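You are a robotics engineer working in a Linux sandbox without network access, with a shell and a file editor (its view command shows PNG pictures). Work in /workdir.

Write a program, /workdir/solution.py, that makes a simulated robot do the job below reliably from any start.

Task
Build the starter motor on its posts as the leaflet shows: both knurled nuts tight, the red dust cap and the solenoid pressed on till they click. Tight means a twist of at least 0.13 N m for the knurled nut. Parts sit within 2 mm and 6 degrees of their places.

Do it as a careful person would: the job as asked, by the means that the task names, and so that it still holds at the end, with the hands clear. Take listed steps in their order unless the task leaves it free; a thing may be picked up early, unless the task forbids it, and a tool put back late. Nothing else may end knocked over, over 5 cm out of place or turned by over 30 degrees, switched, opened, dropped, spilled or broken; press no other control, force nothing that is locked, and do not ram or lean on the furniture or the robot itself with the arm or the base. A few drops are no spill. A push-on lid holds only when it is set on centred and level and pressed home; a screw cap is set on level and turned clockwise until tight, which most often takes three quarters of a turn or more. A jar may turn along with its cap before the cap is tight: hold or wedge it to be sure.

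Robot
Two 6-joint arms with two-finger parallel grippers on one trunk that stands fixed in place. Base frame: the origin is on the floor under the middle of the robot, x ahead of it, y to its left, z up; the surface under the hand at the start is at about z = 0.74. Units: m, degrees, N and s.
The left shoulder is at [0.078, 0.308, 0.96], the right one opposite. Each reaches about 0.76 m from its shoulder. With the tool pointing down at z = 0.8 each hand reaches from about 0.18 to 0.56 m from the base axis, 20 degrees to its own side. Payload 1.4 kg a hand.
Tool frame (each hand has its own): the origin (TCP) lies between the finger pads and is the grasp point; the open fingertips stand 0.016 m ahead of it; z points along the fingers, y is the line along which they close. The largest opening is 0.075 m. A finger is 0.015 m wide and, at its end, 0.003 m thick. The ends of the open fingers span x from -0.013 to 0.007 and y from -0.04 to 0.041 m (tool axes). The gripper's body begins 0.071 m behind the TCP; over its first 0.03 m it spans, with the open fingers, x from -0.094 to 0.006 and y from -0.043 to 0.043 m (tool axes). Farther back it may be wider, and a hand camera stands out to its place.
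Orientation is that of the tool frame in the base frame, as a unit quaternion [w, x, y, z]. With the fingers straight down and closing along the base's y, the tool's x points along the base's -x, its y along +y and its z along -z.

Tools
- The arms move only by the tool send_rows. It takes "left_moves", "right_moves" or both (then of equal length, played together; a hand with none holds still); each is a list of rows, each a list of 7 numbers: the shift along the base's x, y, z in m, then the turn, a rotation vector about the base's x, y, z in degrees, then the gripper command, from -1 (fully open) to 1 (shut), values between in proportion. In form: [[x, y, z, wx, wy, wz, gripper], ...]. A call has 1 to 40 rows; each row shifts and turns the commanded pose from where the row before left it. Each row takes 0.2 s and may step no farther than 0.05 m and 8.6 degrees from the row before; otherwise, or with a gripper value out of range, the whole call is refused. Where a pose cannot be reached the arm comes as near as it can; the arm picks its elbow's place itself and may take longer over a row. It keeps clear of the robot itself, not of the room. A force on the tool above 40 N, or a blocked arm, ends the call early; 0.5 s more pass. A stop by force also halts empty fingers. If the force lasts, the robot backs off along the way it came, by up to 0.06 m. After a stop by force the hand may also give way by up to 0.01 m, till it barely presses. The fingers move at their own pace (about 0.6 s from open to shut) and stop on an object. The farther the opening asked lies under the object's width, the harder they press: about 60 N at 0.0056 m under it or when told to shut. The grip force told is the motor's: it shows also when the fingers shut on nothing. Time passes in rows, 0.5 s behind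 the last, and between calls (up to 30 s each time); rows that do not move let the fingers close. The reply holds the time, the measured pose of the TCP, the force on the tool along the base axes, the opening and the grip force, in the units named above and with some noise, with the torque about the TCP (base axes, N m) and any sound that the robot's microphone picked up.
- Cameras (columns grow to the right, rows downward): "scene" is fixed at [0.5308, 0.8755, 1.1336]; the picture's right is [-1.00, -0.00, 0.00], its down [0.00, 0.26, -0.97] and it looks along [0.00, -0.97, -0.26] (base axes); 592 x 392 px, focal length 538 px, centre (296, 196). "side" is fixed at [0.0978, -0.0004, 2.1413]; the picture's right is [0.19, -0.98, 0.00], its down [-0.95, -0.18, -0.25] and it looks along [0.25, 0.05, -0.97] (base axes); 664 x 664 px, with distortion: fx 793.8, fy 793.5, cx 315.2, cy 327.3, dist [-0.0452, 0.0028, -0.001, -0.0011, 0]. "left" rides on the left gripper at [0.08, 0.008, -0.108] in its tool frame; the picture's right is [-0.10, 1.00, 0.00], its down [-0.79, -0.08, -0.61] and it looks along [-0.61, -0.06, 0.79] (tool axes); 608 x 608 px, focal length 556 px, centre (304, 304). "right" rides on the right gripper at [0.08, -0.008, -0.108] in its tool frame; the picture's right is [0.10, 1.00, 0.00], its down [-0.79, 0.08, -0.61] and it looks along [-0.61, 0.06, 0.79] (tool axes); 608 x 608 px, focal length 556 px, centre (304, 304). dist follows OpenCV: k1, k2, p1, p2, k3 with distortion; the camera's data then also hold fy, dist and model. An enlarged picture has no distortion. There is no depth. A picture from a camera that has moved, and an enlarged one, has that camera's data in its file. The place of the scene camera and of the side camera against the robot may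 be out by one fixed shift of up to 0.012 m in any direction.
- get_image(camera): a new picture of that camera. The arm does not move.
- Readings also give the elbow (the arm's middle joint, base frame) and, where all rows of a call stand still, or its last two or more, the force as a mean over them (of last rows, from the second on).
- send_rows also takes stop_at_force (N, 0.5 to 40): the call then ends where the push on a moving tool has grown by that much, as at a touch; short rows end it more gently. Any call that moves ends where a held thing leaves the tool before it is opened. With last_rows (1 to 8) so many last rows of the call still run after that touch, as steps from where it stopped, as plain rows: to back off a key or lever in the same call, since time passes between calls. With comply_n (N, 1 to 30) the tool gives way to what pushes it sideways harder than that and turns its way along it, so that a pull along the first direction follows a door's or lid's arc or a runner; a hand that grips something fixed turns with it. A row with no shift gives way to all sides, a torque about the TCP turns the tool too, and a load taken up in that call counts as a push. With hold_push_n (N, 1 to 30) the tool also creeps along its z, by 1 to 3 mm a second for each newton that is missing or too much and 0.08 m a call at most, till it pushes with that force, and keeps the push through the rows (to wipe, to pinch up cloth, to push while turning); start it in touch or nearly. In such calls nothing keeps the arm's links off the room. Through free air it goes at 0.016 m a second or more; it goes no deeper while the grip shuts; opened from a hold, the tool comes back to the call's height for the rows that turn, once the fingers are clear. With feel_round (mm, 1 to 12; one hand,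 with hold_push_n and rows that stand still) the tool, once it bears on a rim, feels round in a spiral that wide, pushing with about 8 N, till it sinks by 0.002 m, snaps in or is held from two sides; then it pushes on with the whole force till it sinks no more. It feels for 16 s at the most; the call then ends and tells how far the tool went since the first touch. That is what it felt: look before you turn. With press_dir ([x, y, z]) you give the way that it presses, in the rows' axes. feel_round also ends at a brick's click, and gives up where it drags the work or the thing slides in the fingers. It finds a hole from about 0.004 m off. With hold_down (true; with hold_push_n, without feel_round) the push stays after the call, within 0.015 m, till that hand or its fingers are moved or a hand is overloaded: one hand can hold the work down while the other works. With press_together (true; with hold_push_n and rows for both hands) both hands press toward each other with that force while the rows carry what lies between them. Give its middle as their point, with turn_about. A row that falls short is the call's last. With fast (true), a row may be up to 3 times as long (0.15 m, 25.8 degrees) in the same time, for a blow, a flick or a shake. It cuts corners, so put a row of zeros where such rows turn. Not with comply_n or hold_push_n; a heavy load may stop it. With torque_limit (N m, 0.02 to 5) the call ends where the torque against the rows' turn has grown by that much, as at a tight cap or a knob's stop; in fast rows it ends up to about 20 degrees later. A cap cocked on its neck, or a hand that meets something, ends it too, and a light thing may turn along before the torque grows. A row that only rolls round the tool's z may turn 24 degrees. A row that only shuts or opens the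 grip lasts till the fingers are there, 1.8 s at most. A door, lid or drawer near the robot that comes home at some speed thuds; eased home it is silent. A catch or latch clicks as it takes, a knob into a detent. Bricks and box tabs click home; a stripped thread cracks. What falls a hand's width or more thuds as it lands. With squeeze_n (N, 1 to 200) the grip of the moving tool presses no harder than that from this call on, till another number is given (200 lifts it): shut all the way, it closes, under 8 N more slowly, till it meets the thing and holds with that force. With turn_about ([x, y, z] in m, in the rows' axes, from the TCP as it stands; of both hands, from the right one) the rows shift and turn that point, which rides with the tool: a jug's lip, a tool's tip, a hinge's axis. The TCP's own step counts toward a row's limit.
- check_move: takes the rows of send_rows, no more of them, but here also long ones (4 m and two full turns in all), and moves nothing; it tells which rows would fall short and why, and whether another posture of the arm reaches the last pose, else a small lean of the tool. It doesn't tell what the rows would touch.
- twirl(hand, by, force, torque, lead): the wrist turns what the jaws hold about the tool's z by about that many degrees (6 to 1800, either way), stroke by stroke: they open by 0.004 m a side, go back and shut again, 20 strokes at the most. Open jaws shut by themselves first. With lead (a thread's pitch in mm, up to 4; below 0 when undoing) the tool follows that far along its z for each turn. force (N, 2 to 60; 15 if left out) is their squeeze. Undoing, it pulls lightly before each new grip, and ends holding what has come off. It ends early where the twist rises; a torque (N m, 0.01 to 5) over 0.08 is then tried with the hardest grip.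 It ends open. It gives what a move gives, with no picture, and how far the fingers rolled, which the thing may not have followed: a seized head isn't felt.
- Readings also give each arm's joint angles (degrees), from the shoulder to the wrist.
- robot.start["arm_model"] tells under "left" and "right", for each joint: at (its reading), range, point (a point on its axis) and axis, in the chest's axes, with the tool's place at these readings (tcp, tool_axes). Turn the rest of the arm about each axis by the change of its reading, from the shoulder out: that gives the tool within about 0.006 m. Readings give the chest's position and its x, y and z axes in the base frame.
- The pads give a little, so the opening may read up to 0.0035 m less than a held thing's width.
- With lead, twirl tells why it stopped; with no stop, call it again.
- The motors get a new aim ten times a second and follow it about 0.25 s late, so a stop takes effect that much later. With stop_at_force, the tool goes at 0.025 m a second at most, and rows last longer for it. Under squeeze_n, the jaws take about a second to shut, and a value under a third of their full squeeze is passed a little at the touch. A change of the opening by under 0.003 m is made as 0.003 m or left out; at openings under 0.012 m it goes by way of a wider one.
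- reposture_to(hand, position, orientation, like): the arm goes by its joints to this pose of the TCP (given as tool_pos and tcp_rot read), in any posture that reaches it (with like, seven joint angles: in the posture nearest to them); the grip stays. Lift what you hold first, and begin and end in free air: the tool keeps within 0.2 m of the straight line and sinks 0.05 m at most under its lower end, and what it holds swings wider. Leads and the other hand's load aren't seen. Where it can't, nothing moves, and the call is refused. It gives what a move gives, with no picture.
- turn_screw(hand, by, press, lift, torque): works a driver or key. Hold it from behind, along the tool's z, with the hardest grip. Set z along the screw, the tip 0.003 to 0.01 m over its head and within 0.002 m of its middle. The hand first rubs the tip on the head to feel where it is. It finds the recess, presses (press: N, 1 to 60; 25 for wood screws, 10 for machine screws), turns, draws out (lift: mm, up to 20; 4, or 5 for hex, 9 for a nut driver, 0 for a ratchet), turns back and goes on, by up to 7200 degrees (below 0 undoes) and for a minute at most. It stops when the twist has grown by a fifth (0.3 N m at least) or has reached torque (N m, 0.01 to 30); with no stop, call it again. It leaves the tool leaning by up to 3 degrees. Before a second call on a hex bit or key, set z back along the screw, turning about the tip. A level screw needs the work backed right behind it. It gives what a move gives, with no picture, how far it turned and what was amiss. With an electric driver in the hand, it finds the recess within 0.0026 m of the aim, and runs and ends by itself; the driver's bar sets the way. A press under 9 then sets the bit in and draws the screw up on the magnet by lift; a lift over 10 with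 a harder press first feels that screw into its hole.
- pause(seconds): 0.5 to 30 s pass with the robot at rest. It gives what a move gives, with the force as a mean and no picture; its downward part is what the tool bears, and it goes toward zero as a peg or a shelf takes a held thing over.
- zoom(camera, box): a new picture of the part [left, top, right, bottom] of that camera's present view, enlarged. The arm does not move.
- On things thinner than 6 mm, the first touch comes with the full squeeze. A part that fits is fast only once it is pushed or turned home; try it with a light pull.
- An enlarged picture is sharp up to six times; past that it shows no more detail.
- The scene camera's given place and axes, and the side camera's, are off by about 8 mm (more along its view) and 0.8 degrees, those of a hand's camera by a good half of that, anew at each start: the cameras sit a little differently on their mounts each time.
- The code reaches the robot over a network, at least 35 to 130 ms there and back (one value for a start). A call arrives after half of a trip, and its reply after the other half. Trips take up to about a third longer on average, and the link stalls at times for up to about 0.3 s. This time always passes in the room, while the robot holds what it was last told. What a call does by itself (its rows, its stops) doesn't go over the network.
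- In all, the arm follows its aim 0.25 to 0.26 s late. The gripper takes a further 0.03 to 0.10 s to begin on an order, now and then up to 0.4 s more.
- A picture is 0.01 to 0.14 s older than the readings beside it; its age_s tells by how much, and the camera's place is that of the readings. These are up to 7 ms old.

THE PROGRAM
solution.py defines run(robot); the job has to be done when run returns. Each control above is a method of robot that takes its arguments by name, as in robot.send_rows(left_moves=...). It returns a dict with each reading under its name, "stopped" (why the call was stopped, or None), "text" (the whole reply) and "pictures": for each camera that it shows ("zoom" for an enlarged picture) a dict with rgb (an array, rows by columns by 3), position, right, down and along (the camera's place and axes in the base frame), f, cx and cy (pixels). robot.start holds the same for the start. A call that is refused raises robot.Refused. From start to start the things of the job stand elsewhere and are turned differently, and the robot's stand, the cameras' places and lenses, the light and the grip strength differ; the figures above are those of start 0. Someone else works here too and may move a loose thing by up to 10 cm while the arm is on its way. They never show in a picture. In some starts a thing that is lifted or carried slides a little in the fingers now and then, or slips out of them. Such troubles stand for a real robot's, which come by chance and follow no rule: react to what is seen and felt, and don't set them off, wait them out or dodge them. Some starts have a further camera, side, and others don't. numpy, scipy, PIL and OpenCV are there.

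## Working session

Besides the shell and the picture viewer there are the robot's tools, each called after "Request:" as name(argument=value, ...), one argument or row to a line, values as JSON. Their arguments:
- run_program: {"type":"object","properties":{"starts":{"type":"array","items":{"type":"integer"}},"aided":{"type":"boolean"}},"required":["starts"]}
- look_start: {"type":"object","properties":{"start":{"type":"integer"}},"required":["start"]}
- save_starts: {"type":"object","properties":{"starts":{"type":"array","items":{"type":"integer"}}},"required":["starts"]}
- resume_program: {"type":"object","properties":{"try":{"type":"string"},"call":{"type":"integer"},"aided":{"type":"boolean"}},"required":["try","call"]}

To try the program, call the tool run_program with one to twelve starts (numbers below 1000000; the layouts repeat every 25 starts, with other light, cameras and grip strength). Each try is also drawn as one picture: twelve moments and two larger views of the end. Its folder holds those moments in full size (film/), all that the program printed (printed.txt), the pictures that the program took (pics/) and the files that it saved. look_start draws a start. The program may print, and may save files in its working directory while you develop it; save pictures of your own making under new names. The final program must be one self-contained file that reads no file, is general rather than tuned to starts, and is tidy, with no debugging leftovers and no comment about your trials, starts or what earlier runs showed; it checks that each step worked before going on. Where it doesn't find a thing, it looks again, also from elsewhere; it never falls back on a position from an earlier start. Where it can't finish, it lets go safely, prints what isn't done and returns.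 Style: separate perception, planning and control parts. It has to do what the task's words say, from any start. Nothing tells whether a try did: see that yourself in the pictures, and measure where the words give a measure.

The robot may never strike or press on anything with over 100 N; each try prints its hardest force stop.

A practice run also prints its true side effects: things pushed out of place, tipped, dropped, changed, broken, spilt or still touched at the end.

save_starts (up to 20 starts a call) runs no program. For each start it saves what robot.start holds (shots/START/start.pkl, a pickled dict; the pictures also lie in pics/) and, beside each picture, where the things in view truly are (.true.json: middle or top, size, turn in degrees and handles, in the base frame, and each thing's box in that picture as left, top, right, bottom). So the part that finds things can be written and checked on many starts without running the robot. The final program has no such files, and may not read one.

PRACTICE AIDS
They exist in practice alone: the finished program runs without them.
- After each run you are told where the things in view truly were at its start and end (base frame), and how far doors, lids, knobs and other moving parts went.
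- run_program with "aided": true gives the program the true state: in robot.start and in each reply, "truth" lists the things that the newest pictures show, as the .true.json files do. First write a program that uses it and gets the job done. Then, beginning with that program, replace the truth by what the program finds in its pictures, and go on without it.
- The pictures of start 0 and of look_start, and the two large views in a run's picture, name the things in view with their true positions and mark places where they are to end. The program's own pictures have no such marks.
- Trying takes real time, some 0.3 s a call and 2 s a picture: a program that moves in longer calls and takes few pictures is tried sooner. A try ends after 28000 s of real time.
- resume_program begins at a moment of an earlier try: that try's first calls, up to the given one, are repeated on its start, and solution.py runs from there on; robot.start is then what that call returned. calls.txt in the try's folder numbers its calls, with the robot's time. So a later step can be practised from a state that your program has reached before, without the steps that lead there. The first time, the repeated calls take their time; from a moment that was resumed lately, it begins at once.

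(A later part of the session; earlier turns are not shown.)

View /workdir/scratch/m2.png

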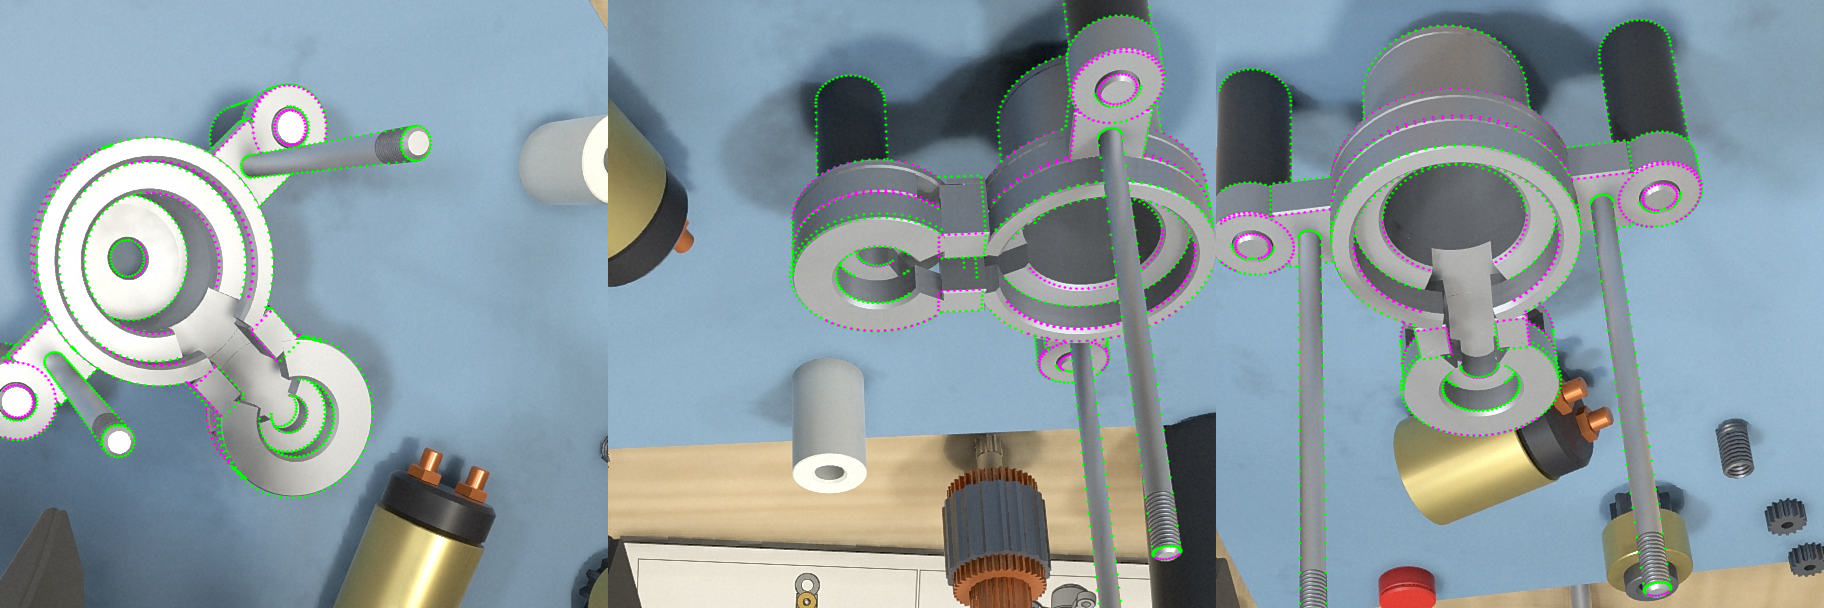

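```bash
cd /workdir; ls src dev scratch tools runs
```

```text
dev:
__pycache__
measure.py
simple.py

runs:
003_start5
004_start5
005_start5
006_start0
006_start1
006_start9
007_start1
008_start1
009_start1

scratch:
board0.py
crop.py
hposes.pkl
kin0.py
kin1.py
m1.png
m2.png
m3.png
mh.py

src:
__pycache__
a_geometry.py
b_kinematics.py
c_solids.py
e_fitting.py

tools:
montage.py
```

```bash
cd /workdir; cat src/a_geometry.py src/b_kinematics.py src/c_solids.py
```

```text
import math

import cv2
import numpy as np
from scipy.spatial.transform import Rotation

MM = 1e-3
EX, EY, EZ = np.eye(3)


def unit(v):
    v = np.asarray(v, float)
    return v / max(np.linalg.norm(v), 1e-12)


def cross(a, b):
    return np.array([a[1] * b[2] - a[2] * b[1], a[2] * b[0] - a[0] * b[2], a[0] * b[1] - a[1] * b[0]])


def rot(vector):
    """Rotation matrix of a rotation vector in radians."""
    return cv2.Rodrigues(np.asarray(vector, float))[0]


def turn(axis, degrees):
    return rot(unit(axis) * math.radians(degrees))


def rotvec(R):
    return Rotation.from_matrix(R).as_rotvec()


def pose(R=None, p=(0, 0, 0)):
    T = np.eye(4)
    if R is not None:
        T[:3, :3] = R
    T[:3, 3] = p
    return T


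def inv(T):
    return pose(T[:3, :3].T, -T[:3, :3].T @ T[:3, 3])


def apply(T, points):
    return np.asarray(points) @ T[:3, :3].T + T[:3, 3]


def shifted(T, by):
    return pose(T[:3, :3], T[:3, 3] + by)


def turned_about(T, R, point):
    return pose(R @ T[:3, :3], point + R @ (T[:3, 3] - point))


def angle_between(a, b):
    return math.degrees(math.atan2(np.linalg.norm(cross(a, b)), np.dot(a, b)))


def aligning(a, b):
    """The smallest rotation that takes direction a to direction b."""
    axis = cross(a, b)
    if np.linalg.norm(axis) < 1e-9:
        axis = cross(a, EX if abs(unit(a)[0]) < 0.9 else EY)
    return turn(axis, angle_between(a, b))


def frame_from(z, x):
    z = unit(z)
    y = unit(cross(z, x))
    return np.column_stack([cross(y, z), y, z])


def gap(A, B):
    """Distance (m) and angle (degrees) between two poses."""
    return np.linalg.norm(A[:3, 3] - B[:3, 3]), math.degrees(np.linalg.norm(rotvec(A[:3, :3] @ B[:3, :3].T)))


def blend(A, B, s):
    R = rot(s * rotvec(B[:3, :3] @ A[:3, :3].T)) @ A[:3, :3]
    return pose(R, A[:3, 3] + s * (B[:3, 3] - A[:3, 3]))


def heading(degrees):
    return np.array([math.cos(math.radians(degrees)), math.sin(math.radians(degrees)), 0.0])


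def yaw_of(v):
    return math.degrees(math.atan2(v[1], v[0]))


def wrap(degrees, period=360.0):
    return (degrees + period / 2) % period - period / 2
from a_geometry import *

HANDS = ("left", "right")
SIDE = {"left": 1.0, "right": -1.0}
SHOULDER = np.array([0.06, 0.3, 0.96])
SHOULDER_OUT, UPPER_ARM, FOREARM, FOREARM_BEND, WRIST_LINK = 0.02, 0.264, 0.25224, 13.76, 0.074
WRIST_IN_TOOL = np.array([-0.044, 0.0, -0.1663])
JOINT_LOW = np.array([-148.0, -88.0, 2.0, -88.0, 2.0, -118.0])
JOINT_HIGH = np.array([173.0, 118.0, 175.0, 88.0, 178.0, 118.0])


def arm_chain(hand, q):
    """Tool pose, and a point on the axis and the axis of each of the six joints."""
    side = SIDE[hand]
    out = heading(-side * q[0])
    normal = cross(EZ, out)

    def leaning(degrees):
        return out * math.sin(math.radians(degrees)) + EZ * math.cos(math.radians(degrees))

    base = SHOULDER * [1, side, 1]
    shoulder = base + SHOULDER_OUT * out
    elbow = shoulder + UPPER_ARM * leaning(q[1])
    wrist = elbow + FOREARM * leaning(q[1] + q[2] - FOREARM_BEND)
    link = leaning(q[1] + q[2] + q[3])
    hinge = wrist + WRIST_LINK * link
    hinge_axis = side * cross(link, normal)
    R = turn(hinge_axis, q[4] - 90) @ np.column_stack([cross(normal, link), normal, link])
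    roll_axis = -side * R[:, 2]
    R = turn(roll_axis, q[5]) @ R
    points = np.array([base, shoulder, elbow, wrist, hinge, hinge])
    axes = np.array([-side * EZ, normal, normal, normal, hinge_axis, roll_axis])
    return pose(R, hinge - R @ WRIST_IN_TOOL), points, axes


def solve_joints(hand, poses):
    """Joint angles for tool poses (n, 4, 4), and by how many degrees each stays inside the joints' ranges."""
    poses = np.asarray(poses).reshape(-1, 4, 4)
    side = SIDE[hand]
    x, z = poses[:, :3, 0], poses[:, :3, 2]
    hinge = poses[:, :3, 3] + poses[:, :3, :3] @ WRIST_IN_TOOL - SHOULDER * [1, side, 1]
    yaw = np.arctan2(hinge[:, 1], hinge[:, 0])
    c, s, zero = np.cos(yaw), np.sin(yaw), np.zeros(len(yaw))
    out, normal = np.stack([c, s, zero], 1), np.stack([-s, c, zero], 1)
    pitch = np.arctan2((z * out).sum(1), z[:, 2]) % (2 * np.pi)
    swing = np.arcsin(np.clip((z * normal).sum(1), -1, 1))
    x0 = out * np.cos(pitch)[:, None] - EZ * np.sin(pitch)[:, None]
    roll = np.arctan2((np.cross(x0, x) * z).sum(1), (x0 * x).sum(1))
    r = np.hypot(hinge[:, 0], hinge[:, 1]) - SHOULDER_OUT - WRIST_LINK * np.sin(pitch)
    h = hinge[:, 2] - WRIST_LINK * np.cos(pitch)
    reach = np.hypot(r, h)
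    bend = np.arccos(np.clip((reach ** 2 - UPPER_ARM ** 2 - FOREARM ** 2) / (2 * UPPER_ARM * FOREARM), -1, 1))
    lift = np.arctan2(r, h) - np.arctan2(FOREARM * np.sin(bend), UPPER_ARM + FOREARM * np.cos(bend))
    q = np.degrees(np.stack([-side * yaw, lift, bend, pitch - lift - bend, side * swing, -side * roll], 1))
    q += [0, 0, FOREARM_BEND, -FOREARM_BEND, 90, 0]
    margin = np.minimum(q - JOINT_LOW, JOINT_HIGH - q).min(1)
    return q, np.minimum(margin, (UPPER_ARM + FOREARM - reach) / MM)
from a_geometry import *
from scipy.spatial import ConvexHull

SKIN = 0.06 * MM


class Tube:
    """A cylinder along z, in mm. Bevels: outer bottom, outer top, inner bottom, inner top.

    notch is the (heading, half angle) of a sector that shows no edges; rough is how uneven the wall is."""

    def __init__(self, r, z0, z1, paint, bore=0.0, bevels=(), at=(0.0, 0.0), rough=0.0, notch=(0, 0), outline=True):
        self.r, self.z0, self.z1, self.bore = r * MM, z0 * MM, z1 * MM, bore * MM
        self.bevels = [b * MM for b in (tuple(bevels) + (0.0,) * 4)[:4]]
        self.at, self.paint, self.rough, self.outline = np.array(at) * MM, paint, rough * MM, outline
        self.notch = notch

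    def profile(self):
        low, high, low_in, high_in = self.bevels
        r, bore, z0, z1 = self.r, self.bore, self.z0, self.z1
        corners = np.array([(bore + low_in, z0), (r - low, z0), (r, z0 + low), (r, z1 - high), (r - high, z1),
                            (bore + high_in, z1), (bore, z1 - high_in), (bore, z0 + low_in)])
        return corners[np.linalg.norm(corners - np.roll(corners, 1, 0), axis=1) > 1e-9]

    def edges(self):
        corners = self.profile()
        for before, (r, z), after in zip(np.roll(corners, 1, 0), corners, np.roll(corners, -1, 0)):
            if r > 0:
                count = int(np.clip(4 * math.sqrt(r / MM), 7, 22)) * 4
                a = (np.arange(count) + 0.5) * 2 * np.pi / count
                a = a[np.abs(wrap(np.degrees(a) - self.notch[0])) >= self.notch[1]]
                out = np.stack([np.cos(a), np.sin(a), 0 * a], 1)
                faces = [out * d[1] - EZ * d[0] for d in (unit((r, z) - before), unit(after - (r, z)))]
                rough = self.rough if r > (self.r + self.bore) / 2 else 0.0
                yield out * r + [*self.at, z], np.cross(EZ, out), *faces, rough

    def cores(self):
        low, high, low_in, high_in = self.bevels
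        hole = self.bore + SKIN if self.bore else 0.0
        ends, inner = max(low, high), max(low_in, high_in)
        yield (*self.at, self.r - SKIN, hole, self.z0 + max(low, low_in) + SKIN, self.z1 - max(high, high_in) - SKIN)
        if ends or inner:
            yield (*self.at, self.r - ends - SKIN, hole + inner, self.z0 + SKIN, self.z1 - SKIN)

    def surface(self):
        corners = self.profile()
        for a, b in zip(corners, np.roll(corners, -1, 0)):
            for r, z in np.linspace(a, b, int(np.linalg.norm(b - a) / (4 * MM)) + 1, endpoint=False):
                if r > 0 and np.linalg.norm(b - a) > 1.5 * MM:
                    t = np.linspace(0, 2 * np.pi, int(r / (0.65 * MM)) + 4, endpoint=False)
                    yield np.stack([r * np.cos(t), r * np.sin(t), z + 0 * t], 1) + [*self.at, 0]


class Block:
    """A convex solid between two matching outlines, in mm."""

    def __init__(self, bottom, top, paint, outline=True):
        self.bottom, self.top = np.array(bottom, float) * MM, np.array(top, float) * MM
        self.paint, self.outline = paint, outline
        self.planes = np.unique(ConvexHull(np.vstack([self.bottom, self.top])).equations.round(7), axis=0)

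    def lines(self):
        yield from zip(self.bottom, np.roll(self.bottom, -1, 0))
        yield from zip(self.top, np.roll(self.top, -1, 0))
        yield from zip(self.bottom, self.top)

    def edges(self):
        for a, b in self.lines():
            length = np.linalg.norm(b - a)
            count = int(np.clip(length / (1.6 * MM), 1, 10 + length / (8 * MM)))
            points = a + np.outer((np.arange(count) + 0.5) / count, b - a)
            faces = self.planes[np.argsort(-(self.planes[:, :3] @ (a + b) / 2 + self.planes[:, 3]))[:2], :3]
            yield points, *(np.tile(v, (count, 1)) for v in (unit(b - a), *faces)), 0.0

    def surface(self):
        for a, b in self.lines():
            yield np.linspace(a, b, int(np.linalg.norm(b - a) / (5 * MM)) + 2)


def prism(outline, z0, z1, paint, **options):
    return Block([(x, y, z0) for x, y in outline], [(x, y, z1) for x, y in outline], paint, **options)


def box(x0, x1, y0, y1, z0, z1, paint, yaw=0.0, **options):
    corners = np.array([(x0, y0), (x1, y0), (x1, y1), (x0, y1)]) @ turn(EZ, yaw)[:2, :2].T
    return prism(corners, z0, z1, paint, **options)


class Shape:
    """A rigid body made of tubes and blocks: its edges as a camera sees them, ray hits and distances."""

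    def __init__(self, solids):
        self.solids = solids
        tubes = [s for s in solids if isinstance(s, Tube)]
        blocks = [s for s in solids if isinstance(s, Block)]
        self.walls = [s for s in tubes if s.outline]
        self.cores = np.array([c for s in tubes for c in s.cores()]).reshape(-1, 6)
        most = max([len(s.planes) for s in blocks], default=1)
        self.planes = np.array([np.resize(s.planes, (most, 4)) for s in blocks]).reshape(-1, most, 4)
        self.paints = [s.paint for s in tubes for _ in s.cores()] + [s.paint for s in blocks]
        self.skin = np.vstack([p for s in solids for p in s.surface()])
        self.middle = (self.skin.min(0) + self.skin.max(0)) / 2
        self.radius = np.linalg.norm(self.skin - self.middle, axis=1).max() + MM
        self._edges = None

    def edges(self):
        """Rows of point, tangent, the normals of the two faces, and roughness."""
        if self._edges is None:
            rows = np.vstack([np.c_[p, t, m, n, np.full(len(p), rough)]
                              for s in self.solids if s.outline for p, t, m, n, rough in s.edges()])
            free = [self.distance(rows[:, :3] + 0.25 * MM * rows[:, a:a + 3]
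                                  - 0.1 * MM * rows[:, b:b + 3]) > SKIN for a, b in ((6, 9), (9, 6))]
            beyond = [self.distance(rows[:, :3] + 0.4 * MM * rows[:, a:a + 3]
                                    - 0.2 * MM * rows[:, b:b + 3]) < 0 for a, b in ((6, 9), (9, 6))]
            flush = [self.distance(rows[:, :3] + 0.4 * MM * rows[:, a:a + 3]
                                   + 0.2 * MM * rows[:, b:b + 3]) > 0.1 * MM for a, b in ((6, 9), (9, 6))]
            seam = (beyond[0] & flush[0]) | (beyond[1] & flush[1])
            self._edges = rows[(free[0] | free[1]) & ~seam]
        return self._edges

    def limbs(self, eye):
        for s in self.walls:
            offset = eye[:2] - s.at
            far = math.hypot(*offset)
            if far > s.r * 1.05:
                z0, z1 = s.z0 + s.bevels[0], s.z1 - s.bevels[1]
                count = int(np.clip((z1 - z0) / (1.5 * MM), 1, 10 + (z1 - z0) / (6 * MM)))
                rows = np.zeros((2, count, 5))
                for k, side in enumerate((-1, 1)):
                    a = math.atan2(offset[1], offset[0]) + side * math.acos(s.r / far)
                    rows[k, :, :2] = s.at + s.r * np.array([math.cos(a), math.sin(a)])
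                rows[:, :, 2] = z0 + (np.arange(count) + 0.5) / count * (z1 - z0)
                rows[:, :, 3] = s.rough / 2
                yield rows.reshape(-1, 5)

    def outline(self, eye, most=600):
        """Edge points that are in view from eye: points, tangents, roughness, and whether each is a contour."""
        rows = self.edges()
        ray = eye - rows[:, :3]
        facing = [(ray * rows[:, k:k + 3]).sum(1) > 0 for k in (6, 9)]
        keep = facing[0] | facing[1]
        limbs = np.vstack([np.zeros((0, 5)), *self.limbs(eye)])
        points = np.vstack([rows[keep, :3], limbs[:, :3]])
        tangents = np.vstack([rows[keep, 3:6], np.tile(EZ, (len(limbs), 1))])
        rough = np.r_[rows[keep, 12], limbs[:, 3]]
        contour = np.r_[(facing[0] ^ facing[1])[keep], np.ones(len(limbs), bool)]
        pick = np.arange(len(points))
        if len(pick) > 2 * most:
            pick = np.linspace(0, len(pick) - 1, 2 * most).astype(int)
        pick = pick[np.isinf(self.cast(eye, points[pick])[0])]
        return points[pick], tangents[pick], rough[pick], contour[pick]

    def cast(self, eye, points):
        """Where (0 to 1, or inf) the rays from eye to the points first enter the shape, and which solid they hit."""
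        ray = points - eye
        ray = np.where(np.abs(ray) < 1e-9, 1e-9, ray)
        entries = []
        if len(self.cores):
            cx, cy, r, bore, z0, z1 = self.cores.T
            ox, oy = eye[0] - cx, eye[1] - cy
            a = (ray[:, 0] ** 2 + ray[:, 1] ** 2)[:, None]
            mid = -(ray[:, :1] * ox + ray[:, 1:2] * oy) / a
            miss = ox * ox + oy * oy - a * mid * mid
            outer, inner = (np.sqrt(np.maximum(v * v - miss, 0) / a) for v in (r, bore))
            ta, tb = (z0 - eye[2]) / ray[:, 2:], (z1 - eye[2]) / ray[:, 2:]
            enter = np.maximum(np.maximum(np.minimum(ta, tb), mid - outer), 0)
            leave = np.minimum(np.minimum(np.maximum(ta, tb), mid + outer), 1)
            enter = np.where(np.abs(enter - mid) < inner, mid + inner, enter)
            entries.append(np.where(enter < leave, enter, np.inf))
        if len(self.planes):
            rate = np.einsum("nk,bpk->nbp", ray, self.planes[..., :3]) + 1e-15
            t = -(self.planes[..., :3] @ eye + self.planes[..., 3] + SKIN) / rate
            enter = np.maximum(np.where(rate < 0, t, 0).max(2), 0)
            leave = np.minimum(np.where(rate > 0, t, 1).min(2), 1)
            entries.append(np.where(enter < leave, enter, np.inf))
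        entries = np.hstack(entries)
        return entries.min(1), entries.argmin(1)

    def distance(self, points):
        """Signed distance of the points from the surface, never too large."""
        nearest = np.full(len(points), np.inf)
        if len(self.cores):
            cx, cy, r, bore, z0, z1 = self.cores.T
            rho = np.hypot(points[:, :1] - cx, points[:, 1:2] - cy)
            across = np.maximum(rho - r, np.where(bore > 0, bore - rho, -1))
            along = np.maximum(z0 - points[:, 2:], points[:, 2:] - z1)
            outside = np.hypot(np.maximum(across, 0), np.maximum(along, 0))
            nearest = (outside + np.minimum(np.maximum(across, along), 0)).min(1) - SKIN
        if len(self.planes):
            heights = points @ self.planes[..., :3].reshape(-1, 3).T + self.planes[..., 3].ravel()
            nearest = np.minimum(nearest, heights.reshape(len(points), *self.planes.shape[:2]).max(2).min(1))
        return nearest


def hidden(eye, points, bodies):
    """Which points lie behind any of the bodies, each a (shape, pose)."""
    mask = np.zeros(len(points), bool)
    ray = points - eye
    length = np.linalg.norm(ray, axis=1)
    for shape, T in bodies:
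        middle = apply(T, shape.middle) - eye
        along = np.clip(ray @ middle / length ** 2, 0, 1)
        near = ~mask & (np.linalg.norm(ray * along[:, None] - middle, axis=1) < shape.radius)
        if near.any():
            back = inv(T)
            mask[near] = np.isfinite(shape.cast(apply(back, eye), apply(back, points[near]))[0])
    return mask
```

```bash
cd /workdir; cat src/e_fitting.py dev/simple.py dev/measure.py scratch/mh.py
```

```text
from c_solids import *


class View:
    """A picture with its camera's pose (x right, y down, z ahead)."""

    def __init__(self, rgb, f, centre, camera):
        self.rgb, self.f, self.centre, self.camera = rgb, f, np.array(centre, float), camera
        self.size = np.array(rgb.shape[1::-1])
        self._levels = {}

    @property
    def eye(self):
        return self.camera[:3, 3]

    def project(self, points):
        local = (np.asarray(points) - self.eye) @ self.camera[:3, :3]
        return local[..., :2] / np.maximum(local[..., 2:], 1e-3) * self.f + self.centre

    def rays(self, pixels):
        flat = (np.asarray(pixels, float) - self.centre) / self.f
        return np.concatenate([flat, np.ones_like(flat[..., :1])], -1) @ self.camera[:3, :3].T

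    def on_level(self, pixels, z):
        rays = self.rays(pixels)
        return self.eye + rays * ((z - self.eye[2]) / np.minimum(rays[..., 2:], -1e-3))

    def pixel_size(self, point):
        return max((point - self.eye) @ self.camera[:3, 2], 0.02) / self.f

    def shows(self, pixels, border=3):
        return ((pixels > border) & (pixels < self.size - border)).all(-1)

    def gradients(self, level):
        """Colour gradients of the picture shrunk by 2**level, in units of its noise floor."""
        if level not in self._levels:
            image = np.log(self.rgb.astype(np.float32) + 30)
            if level:
                image = cv2.resize(image, None, fx=0.5 ** level, fy=0.5 ** level, interpolation=cv2.INTER_AREA)
            image = cv2.GaussianBlur(image, (0, 0), 0.7 if level else 0.9)
            gx, gy = cv2.Scharr(image, -1, 1, 0) / 32, cv2.Scharr(image, -1, 0, 1) / 32
            floor = max(3.0 * np.median(np.sqrt((gx[::3, ::3] ** 2 + gy[::3, ::3] ** 2).sum(2))), 0.016)
            self._levels[level] = np.dstack([gx, gy]) / min(floor, 0.04)
        return self._levels[level]

    def find_edges(self, pixels, normals, spread):
        """Offsets (pixels) along the normals to the likeliest edges near by, and how distinct those are (0 to 1)."""
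        level = int(np.clip(math.log2(max(np.median(spread), 1) / 1.6), 0, 3))
        scale = 2 ** level
        reach = int(min(3 * np.max(spread) / scale + 2, 24))
        steps = np.arange(-reach, reach + 1, dtype=np.float32)
        spots = ((pixels / scale - 0.5)[:, None] + normals[:, None] * steps[:, None]).astype(np.float32)
        g = cv2.remap(self.gradients(level), spots[..., 0], spots[..., 1], cv2.INTER_LINEAR)
        nx, ny = (normals[:, None, k:k + 1].astype(np.float32) for k in (0, 1))
        across = ((g[..., :3] * nx + g[..., 3:] * ny) ** 2).sum(2)
        aligned = across / ((g ** 2).sum(2) + 1e-6)
        g = np.sqrt(across)
        before, here, after = g[:, :-2], g[:, 1:-1], g[:, 2:]
        offsets = (steps[1:-1] + 0.5 * (after - before) / np.maximum(2 * here - before - after, 1e-6)) * scale
        distinct = (across / (across + 1) * aligned ** 3)[:, 1:-1] * ((here >= before) & (here > after))
        merit = distinct * np.sqrt(here) / (1 + (offsets / spread[:, None]) ** 2 / 2) ** 2
        rows, best = np.arange(len(pixels)), merit.argmax(1)
        found = distinct[rows, best]
        return np.where(found > 0, offsets[rows, best], 0.0), found


def seen_edges(shape, T, view, occluders=(), most=600):
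    """The edge points of a shape at pose T that a view shows, in the shape's frame."""
    edges = shape.outline(apply(inv(T), view.eye), most)
    points = apply(T, edges[0])
    keep = view.shows(view.project(points)) & ((points - view.eye) @ view.camera[:3, 2] > 0.03)
    keep[keep] = ~hidden(view.eye, points[keep], occluders)
    return [e[keep] for e in edges]


def project_edges(view, T, points, tangents):
    """World points, their pixels, the edges' normals in the picture, and pixels moved along those per metre."""
    world = apply(T, points)
    R = view.camera[:3, :3]
    local, along = (world - view.eye) @ R, tangents @ T[:3, :3].T @ R
    flat = local[:, :2] / local[:, 2:]
    direction = along[:, :2] - flat * along[:, 2:]
    normals = direction[:, ::-1] * [1, -1] / (np.linalg.norm(direction, axis=1, keepdims=True) + 1e-9)
    rates = np.c_[normals, -(normals * flat).sum(1)] * (view.f / local[:, 2:]) @ R.T
    return world, flat * view.f + view.centre, normals, rates


def stiffness(shift, tilt, R=None):
    """Information matrix of a pose from its spreads (mm, degrees; one or three values) along the axes R."""
    spreads = np.r_[np.broadcast_to(shift, 3) * MM, np.radians(np.broadcast_to(tilt, 3))]
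    axes = np.kron(np.eye(2), np.eye(3) if R is None else R)
    return axes @ np.diag(spreads ** -2.0) @ axes.T


class Fit:
    """A fitted pose, the share of its edges that the pictures bear out, and its information about a pivot."""

    def __init__(self, T, score, count, information, pivot):
        self.T, self.score, self.count, self.information, self.pivot = T, score, count, information, pivot


def fit_pose(shape, start, views, prior, occluders=(), slack=2.0, pivot=None, expected=None, most=600, finest=1.0):
    """Pulls a shape's edges onto the edges of the views. slack (mm) is how far off the start may be.

    prior is the information matrix about the pose expected (the start if left out), for shifts of the pivot
    (in the shape's frame) and turns about it."""
    pivot = shape.middle if pivot is None else pivot
    expected = start if expected is None else expected
    T, information, score, count = start, prior, 0.0, 0
    sizes = [view.pixel_size(apply(T, pivot)) for view in views]
    spread, spreads = slack * MM, []
    while spread > finest * min(sizes) * 1.2:
        spreads.append(spread)
        spread *= 0.62
    spreads += [finest * min(sizes)] * 2
    for stage, spread in enumerate(spreads):
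        if stage % 3 == 0 or stage == len(spreads) - 1:
            edges = [seen_edges(shape, T, view, occluders, most) for view in views]
        matches = []
        for view, size, (points, tangents, rough, contour) in zip(views, sizes, edges):
            if len(points) > 3:
                _, pixels, normals, _ = project_edges(view, T, points, tangents)
                width = np.hypot(max(spread / size, finest), rough / size)
                offsets, distinct = view.find_edges(pixels, normals, width)
                weight = np.where(contour, 1.0, 0.6)
                matches.append((view, points, tangents, pixels + normals * offsets[:, None], distinct, width, weight))
        if not matches:
            return Fit(T, 0.0, 0, prior, pivot)
        for _ in range(3):
            centre = apply(T, pivot)
            error = np.r_[centre - apply(expected, pivot), rotvec(T[:3, :3] @ expected[:3, :3].T)]
            information, pull, borne, total, count = prior.copy(), -prior @ error, 0.0, 0.0, 0
            for view, points, tangents, targets, distinct, width, weight in matches:
                world, pixels, normals, rates = project_edges(view, T, points, tangents)
                residual = ((targets - pixels) * normals).sum(1)
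                J = np.c_[rates, np.cross(world - centre, rates)]
                w = distinct * weight / (1 + (residual / width) ** 2) ** 1.5 / (2 * width) ** 2
                information += (J.T * w) @ J
                pull += J.T @ (w * residual)
                borne += (weight * np.minimum(distinct * 1.5, 1) / (1 + (residual / width / 1.5) ** 4)).sum()
                total += weight.sum()
                count += len(points)
            step = np.linalg.solve(information, pull)
            T = shifted(turned_about(T, rot(step[3:]), centre), step[:3])
            score = borne / total
    return Fit(T, score, count, information, pivot)


def orientation_maps(view, level):
    """For each of eight edge directions, how well each pixel of the shrunk picture shows an edge that way."""
    key = ("orientation", level)
    if key not in view._levels:
        g = view.gradients(level)
        total = (g ** 2).sum(2)
        maps = []
        for a in np.arange(8) * np.pi / 8:
            across = ((g[..., :3] * math.cos(a) + g[..., 3:] * math.sin(a)) ** 2).sum(2)
            maps.append(across / (across + 3) * (across / (total + 1e-6)) ** 4)
        maps = np.array(maps, np.float32)
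        clutter = cv2.blur(maps.mean(0), (9, 9))
        view._levels[key] = np.pad(maps - clutter, ((0, 0), (128, 128), (128, 128)))
    return view._levels[key]


def slide_search(shape, T, view, reach, occluders=(), grain=0.7, most=150, edges=None):
    """Slides a shape across the picture by up to reach (mm); gives the best match's merit and shift in pixels."""
    size = view.pixel_size(apply(T, shape.middle))
    level = int(np.clip(round(math.log2(grain * MM / size)), 0, 3))
    scale = 2 ** level
    points, tangents, _, contour = edges or seen_edges(shape, T, view, occluders, most)
    if len(points) < 8:
        return 0.0, np.zeros(2)
    _, pixels, normals, _ = project_edges(view, T, points, tangents)
    maps = orientation_maps(view, level)
    w = int(np.clip(reach * MM / size / scale, 1, 120))
    bins = np.round(np.arctan2(normals[:, 1], normals[:, 0]) * 8 / np.pi).astype(int) % 8
    spots = np.clip(pixels / scale, 0, view.size / scale - 1).astype(int) + 128
    total = np.zeros((2 * w + 1, 2 * w + 1), np.float32)
    for k, (u, v), outer in zip(bins.tolist(), spots.tolist(), contour.tolist()):
        patch = maps[k, v - w:v + w + 1, u - w:u + w + 1]
        total += patch if outer else 0.6 * patch
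    v, u = np.unravel_index(total.argmax(), total.shape)
    return total[v, u] / np.where(contour, 1.0, 0.6).sum(), np.array([u - w, v - w], float) * scale


def slid(T, view, shift, point, level=False):
    """The pose moved so that point goes by shift pixels: at the same depth, or with level at the same height."""
    pixel = view.project(point) + shift
    if level:
        return shifted(T, view.on_level(pixel, point[2]) - point)
    return shifted(T, view.eye + view.rays(pixel) * ((point - view.eye) @ view.camera[:3, 2]) - point)
"""Bare helpers for exploration runs."""
import sys, pickle, time, os
sys.path.insert(0,'/workdir/src')
from b_kinematics import *
def read_pose(r,h):
    w,x,y,z=r[h+'_tcp_rot']; return pose(Rotation.from_quat([x,y,z,w]).as_matrix(),r[h+'_tool_pos'])
class Simple:
    def __init__(s,robot):
        s.robot=robot; s.r=robot.start; s.cmd={h:read_pose(s.r,h) for h in HANDS}; s.grip={h:-1 for h in HANDS}; s.n=0
    def go(s,h,T,grip=None,step=0.04,**kw):
        if grip is not None: s.grip[h]=grip
        d,a=gap(s.cmd[h],T); n=max(1,int(math.ceil(max(d/step,a/8))))
        row=list((T[:3,3]-s.cmd[h][:3,3])/n)+list(np.degrees(rotvec(T[:3,:3]@s.cmd[h][:3,:3].T))/n)+[s.grip[h]]
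        row=[float(v) for v in row]
        while n>0:
            s.r=s.robot.send_rows(**{h+'_moves':[row]*min(n,40)},**kw); n-=40
        s.cmd[h]=T
        if s.r['stopped']: print('STOP',s.r['stopped'])
        return s.r
    def shot(s,cam,tag,box=None):
        r=s.robot.zoom(camera=cam,box=[float(b) for b in box]) if box is not None else s.robot.get_image(camera=cam)
        p=list(r['pictures'].values())[0]; p['tool']={h:read_pose(s.r,h) for h in HANDS}; p['cam']=cam; p['truth']=r.get('truth')
        os.makedirs('ph',exist_ok=True); cv2.imwrite(f'ph/{tag}.png',p['rgb'][:,:,::-1]); pickle.dump({k:v for k,v in p.items() if k!='rgb'},open(f'ph/{tag}.pkl','wb'))
        return p
def project(p,X):
    d=np.asarray(X)-p['position']; return np.array([p['cx']+p['f']*(d@p['right'])/(d@p['along']),p['cy']+p['f']*(d@p['down'])/(d@p['along'])])
def tool_R(az,tilt,roll=0):
    """fingers point toward heading az, leaning tilt from straight down"""
    z=heading(az)*math.sin(math.radians(tilt))-EZ*math.cos(math.radians(tilt)); y=heading(az+90)
    return np.column_stack([cross(y,z),y,z])@turn(EZ,roll)
CAM_AT={h:np.array([0.08,0.008*SIDE[h],-0.108]) for h in HANDS}
def cam_in_tool(start,h):
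    p=start['pictures'][h]; return inv(read_pose(start,h))@pose(np.column_stack([p['right'],p['down'],p['along']]),p['position'])
def gojoint(s,h,T,grip=None,**kw):
    if grip is not None: s.grip[h]=grip
    q0=solve_joints(h,s.cmd[h])[0][0]; q1=solve_joints(h,T)[0][0]; n=1
    while True:
        P=[arm_chain(h,q0+(q1-q0)*k/n)[0] for k in range(n+1)]; P[0]=s.cmd[h]
        if all(gap(a,b)[0]<0.045 and gap(a,b)[1]<8.3 for a,b in zip(P,P[1:])): break
        n+=1
    low=min(p[2,3] for p in P)
    rows=[[float(v) for v in list(b[:3,3]-a[:3,3])+list(np.degrees(rotvec(b[:3,:3]@a[:3,:3].T)))+[s.grip[h]]] for a,b in zip(P,P[1:])]
    while rows:
        s.r=s.robot.send_rows(**{h+'_moves':rows[:40]},**kw); rows=rows[40:]
    s.cmd[h]=T
    if s.r['stopped']: print('STOP',s.r['stopped']); s.cmd[h]=read_pose(s.r,h)
    return s.r
def look_options(h,C,c,dists,zmin=0.985):
    out=[]
    for el in (20,30,40,50,60,70,80,89):
        for az in range(-120,121,15):
            d=heading(az)*math.cos(math.radians(el))-EZ*math.sin(math.radians(el))
            local=C[:3,:3]@unit([0,-0.27,1]); A=aligning(local,d)
            for roll in range(0,360,15):
                R=turn(d,roll)@A
                for dist in dists: out.append((d,pose(R,c-d*dist-R@C[:3,3]),dist))
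    Ts=np.array([o[1] for o in out]); q,m=solve_joints(h,Ts); cam=Ts[:,:3,3]+Ts[:,:3,:3]@np.array([0.087,0,-0.122])
    ok=(m>8)&(Ts[:,2,3]>zmin)&(cam[:,2]>zmin)&(Ts[:,0,3]<0.58)&(Ts[:,0,3]>0.22)&(Ts[:,1,3]*SIDE[h]>-0.1)&(abs(q[:,4]-90)<45)&(abs(q[:,5])<70)&(Ts[:,2,2]<-0.3)
    return [o for o,k in zip(out,ok) if k]
import sys,pickle,glob,os,time
sys.path.insert(0,'/workdir/src'); sys.path.insert(0,'/workdir/tools')
from e_fitting import *; from b_kinematics import *; from montage import montage
from scipy.spatial import cKDTree
np.set_printoptions(precision=3,suppress=True,linewidth=170)
def load(f):
    p=pickle.load(open(f+'.pkl','rb')); rgb=cv2.imread(f+'.png')[:,:,::-1].copy()
    R=Rotation.from_matrix(np.column_stack([p['right'],p['down'],p['along']])).as_matrix()
    v=View(rgb,p['f'],(p['cx'],p['cy']),pose(R,p['position'])); v.meta=p; v.name=f.split('/')[-1]; return v
def overlay(v,bodies,occ=(),crop=None,size=None,gamma=0.8,dots=True):
    im=(255*(v.rgb[:,:,::-1]/255.)**gamma).astype(np.uint8).copy(); M=np.array([[1.,0,0],[0,1,0]])
    if crop is not None:
        sh,T=bodies[0]; c=apply(T,sh.middle); u=v.project(c); s=crop*MM/v.pixel_size(c); k=size/2/s
        M=np.array([[k,0,size/2-u[0]*k],[0,k,size/2-u[1]*k]]); M2=M.copy(); M2[:,2]+=0.5*k-0.5; im=cv2.warpAffine(im,M2,(size,size),flags=cv2.INTER_CUBIC)
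    for sh,T in bodies:
        if not dots: break
        P,t,r,c=seen_edges(sh,T,v,occ,most=3000)
        for u,cc in zip(v.project(apply(T,P))@M[:,:2].T+M[:,2],c):
            cv2.circle(im,(int((u[0]-.5)*16),int((u[1]-.5)*16)),11,(0,255,0) if cc else (255,0,255),-1,cv2.LINE_AA,4)
    return im
def bundle(fn,P,free,groups,spreads=(1.5,1,0.7,0.5,0.35,0.25,0.18,0.12,0.12),verbose=True):
    """groups: list of [views, T, prior]"""
    for sp in spreads:
        sh=fn(P); alt=[fn({**P,k:P[k]+1e-3}) for k in free]; n=len(free); N=n+6*len(groups); H=np.zeros((N,N)); b=np.zeros(N); sc=[]
        for gi,g in enumerate(groups):
            views,T,prior=g[:3]; c=apply(T,sh.middle); idx=np.r_[np.arange(n),n+6*gi+np.arange(6)]; H[np.ix_(idx[n:],idx[n:])]+=prior
            for v in views:
                pts,tan,rough,con=seen_edges(sh,T,v,g[3] if len(g)>3 else (),most=9999)
                if len(pts)<5: continue
                w_,px,nr,rates=project_edges(v,T,pts,tan); size=v.pixel_size(c); width=np.hypot(max(sp*MM/size,0.8),rough/size); off,d=v.find_edges(px,nr,width)
                J=np.zeros((len(pts),n+6)); J[:,n:]=np.c_[rates,np.cross(w_-c,rates)]
                eye=apply(inv(T),v.eye)
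                for k,a in enumerate(alt):
                    Q=np.vstack([a.edges()[:,:3]]+[l[:,:3] for l in a.limbs(eye)]); dd,j=cKDTree(Q).query(pts); dp=(Q[j]-pts)*(dd<1e-5)[:,None]/1e-3
                    J[:,k]=((dp@T[:3,:3].T)*rates).sum(1)
                w=d*np.where(con,1,.6)/(1+(off/width)**2)**1.5/(2*width)**2
                H[np.ix_(idx,idx)]+=(J.T*w)@J; b[idx]+=J.T@(w*off); sc.append((np.minimum(d*1.5,1)/(1+(off/width/1.5)**4)).mean())
        H[:n,:n]+=np.eye(n)/(1.0**2); x=np.linalg.solve(H,b)*1.3; sd=np.sqrt(np.diag(np.linalg.inv(H)))
        for k,key in enumerate(free): P[key]+=x[k]
        for gi,g in enumerate(groups):
            s=x[n+6*gi:n+6*gi+6]; g[1]=shifted(turned_about(g[1],rot(s[3:]),apply(g[1],sh.middle)),s[:3])
    if verbose: print('scores',np.round(sc,2)); print(' '.join('%s=%.2f(%.2f)'%(k,P[k],sd[i]) for i,k in enumerate(free)))
    return P
def locate(sh,T,full,reach=45,rolls=(-4,-2,0,2,4),scales=(0.96,1,1.04),spins=(0,)):
    best=[]
    for a in rolls:
      for sc in scales:
        for sp in spins:
            c=apply(T,sh.middle); T1=turned_about(T@pose(turn(EZ,sp)),turn(c-full.eye,a),c); T1=shifted(T1,(c-full.eye)*(sc-1))
            m,s=slide_search(sh,T1,full,reach,grain=1.0); c=apply(T1,sh.middle); T1=turned_about(T1,aligning(c-full.eye,full.rays(full.project(c)+s)),full.eye); best.append((m,T1))
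    return max(best,key=lambda b:b[0])
import sys; sys.path.insert(0,'/workdir/dev')
from measure import *
P=dict(R=32,ztop=62.5,zg=52.5,zb=44,rb=26.5,zs=54,r2=19,rl=22,zl=8.5,zf=14,stud=38,rs=3,zst=170,post=53,rp=10,zp=43,zlug=54,aw=9,sy=-58,sr=22,sb=11.5,szt=64,szs=54,sb2=6,szb=44,szg=54,bv=.5,bi=1.2,sbi=1.5,rpin=5,zpin=56,py=-65,bw=14,sw=6.5,zbr=62,zfl=48,sbv=.4,stb=1,rlug=10)
def fn(p):
    globals().update(p); N=(-90,27); M=(90,45)
    S=[Tube(R,zg,ztop,'s',rb,(.4,bv,0,bi),notch=N),Tube(R,zb,zg,'s',r2,(bv,.4),notch=N),Tube(rb,zg,zs,'s',r2,notch=N),Tube(rl,zl,zb,'s',r2,(1,)),Tube(r2,zl,zf,'s',5.5),
      Tube(sr,szg,szt,'s',sb,(.4,sbv,0,sbi),at=(0,sy),notch=M),Tube(sr,szb,szg,'s',sb2,(bv,.4),at=(0,sy),notch=M),Tube(sb,szg,szs+.01,'s',sb2,at=(0,sy),notch=M),Tube(rp,0,zp,'k',at=(0,py))]
    for k in (-1,1):
        S+=[Tube(rs,zlug,zst,'s',bevels=(0,stb),at=(k*stud,0)),Tube(rp,0,zp,'k',at=(k*post,0)),Tube(rlug,zp,zlug,'s',bevels=(.4,.4),at=(k*post,0)),Tube(rpin,zlug,zpin,'s',bevels=(0,1),at=(k*post,0)),box(k*30,k*46,-aw,aw,zp,zlug,'s'),box(k*sw,k*bw,-42,-30,zb,zbr,'s')]
    return Shape(S)
if __name__=='__main__':
    sh=fn(P); T0=pose(p=[0.45,-0.025,0.752]); F=sorted(glob.glob('runs/009_start1/ph/housing*_full.pkl'))
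    def init(sh,thr):
        G=[]
        for f in F:
            full=load(f[:-4]); z=load(f[:-9]); best=None
            for sp in (-4,0,4):
                m,T=locate(sh,T0@pose(turn(EZ,sp)),full,reach=70,rolls=(-6,-3,0,3,6),scales=(.94,1,1.06)); r=fit_pose(sh,T,[full],stiffness(20,5),slack=6); r=fit_pose(sh,r.T,[z],stiffness(20,5),slack=2.5)
                if best is None or r.score>best.score: best=r
            print(z.name,'%.2f'%(best.score),np.round(gap(best.T,T0),3),end='; ')
            if best.score>thr: G.append([[z],best.T,stiffness(20,5)])
        return G
    free=[k for k in P if k not in ('stud','zfl','zp','szs')]
    G=init(sh,0.42); bundle(fn,P,free,G,(2,2,1.5,1.5,1,1,.7,.5,.35,.25))
    G=init(fn(P),0.5); bundle(fn,P,free,G,(1,.7,.5,.35,.25,.2,.2,.2)); sh=fn(P)
    pickle.dump((P,[(g[0][0].name,g[1]) for g in G]),open('scratch/hposes.pkl','wb'))
    montage([overlay(g[0][0],[(sh,g[1])]) for g in G if g[0][0].name in ('housingb_left0','housingb_left1','housingb_left2')],3,'scratch/m2.png')
```

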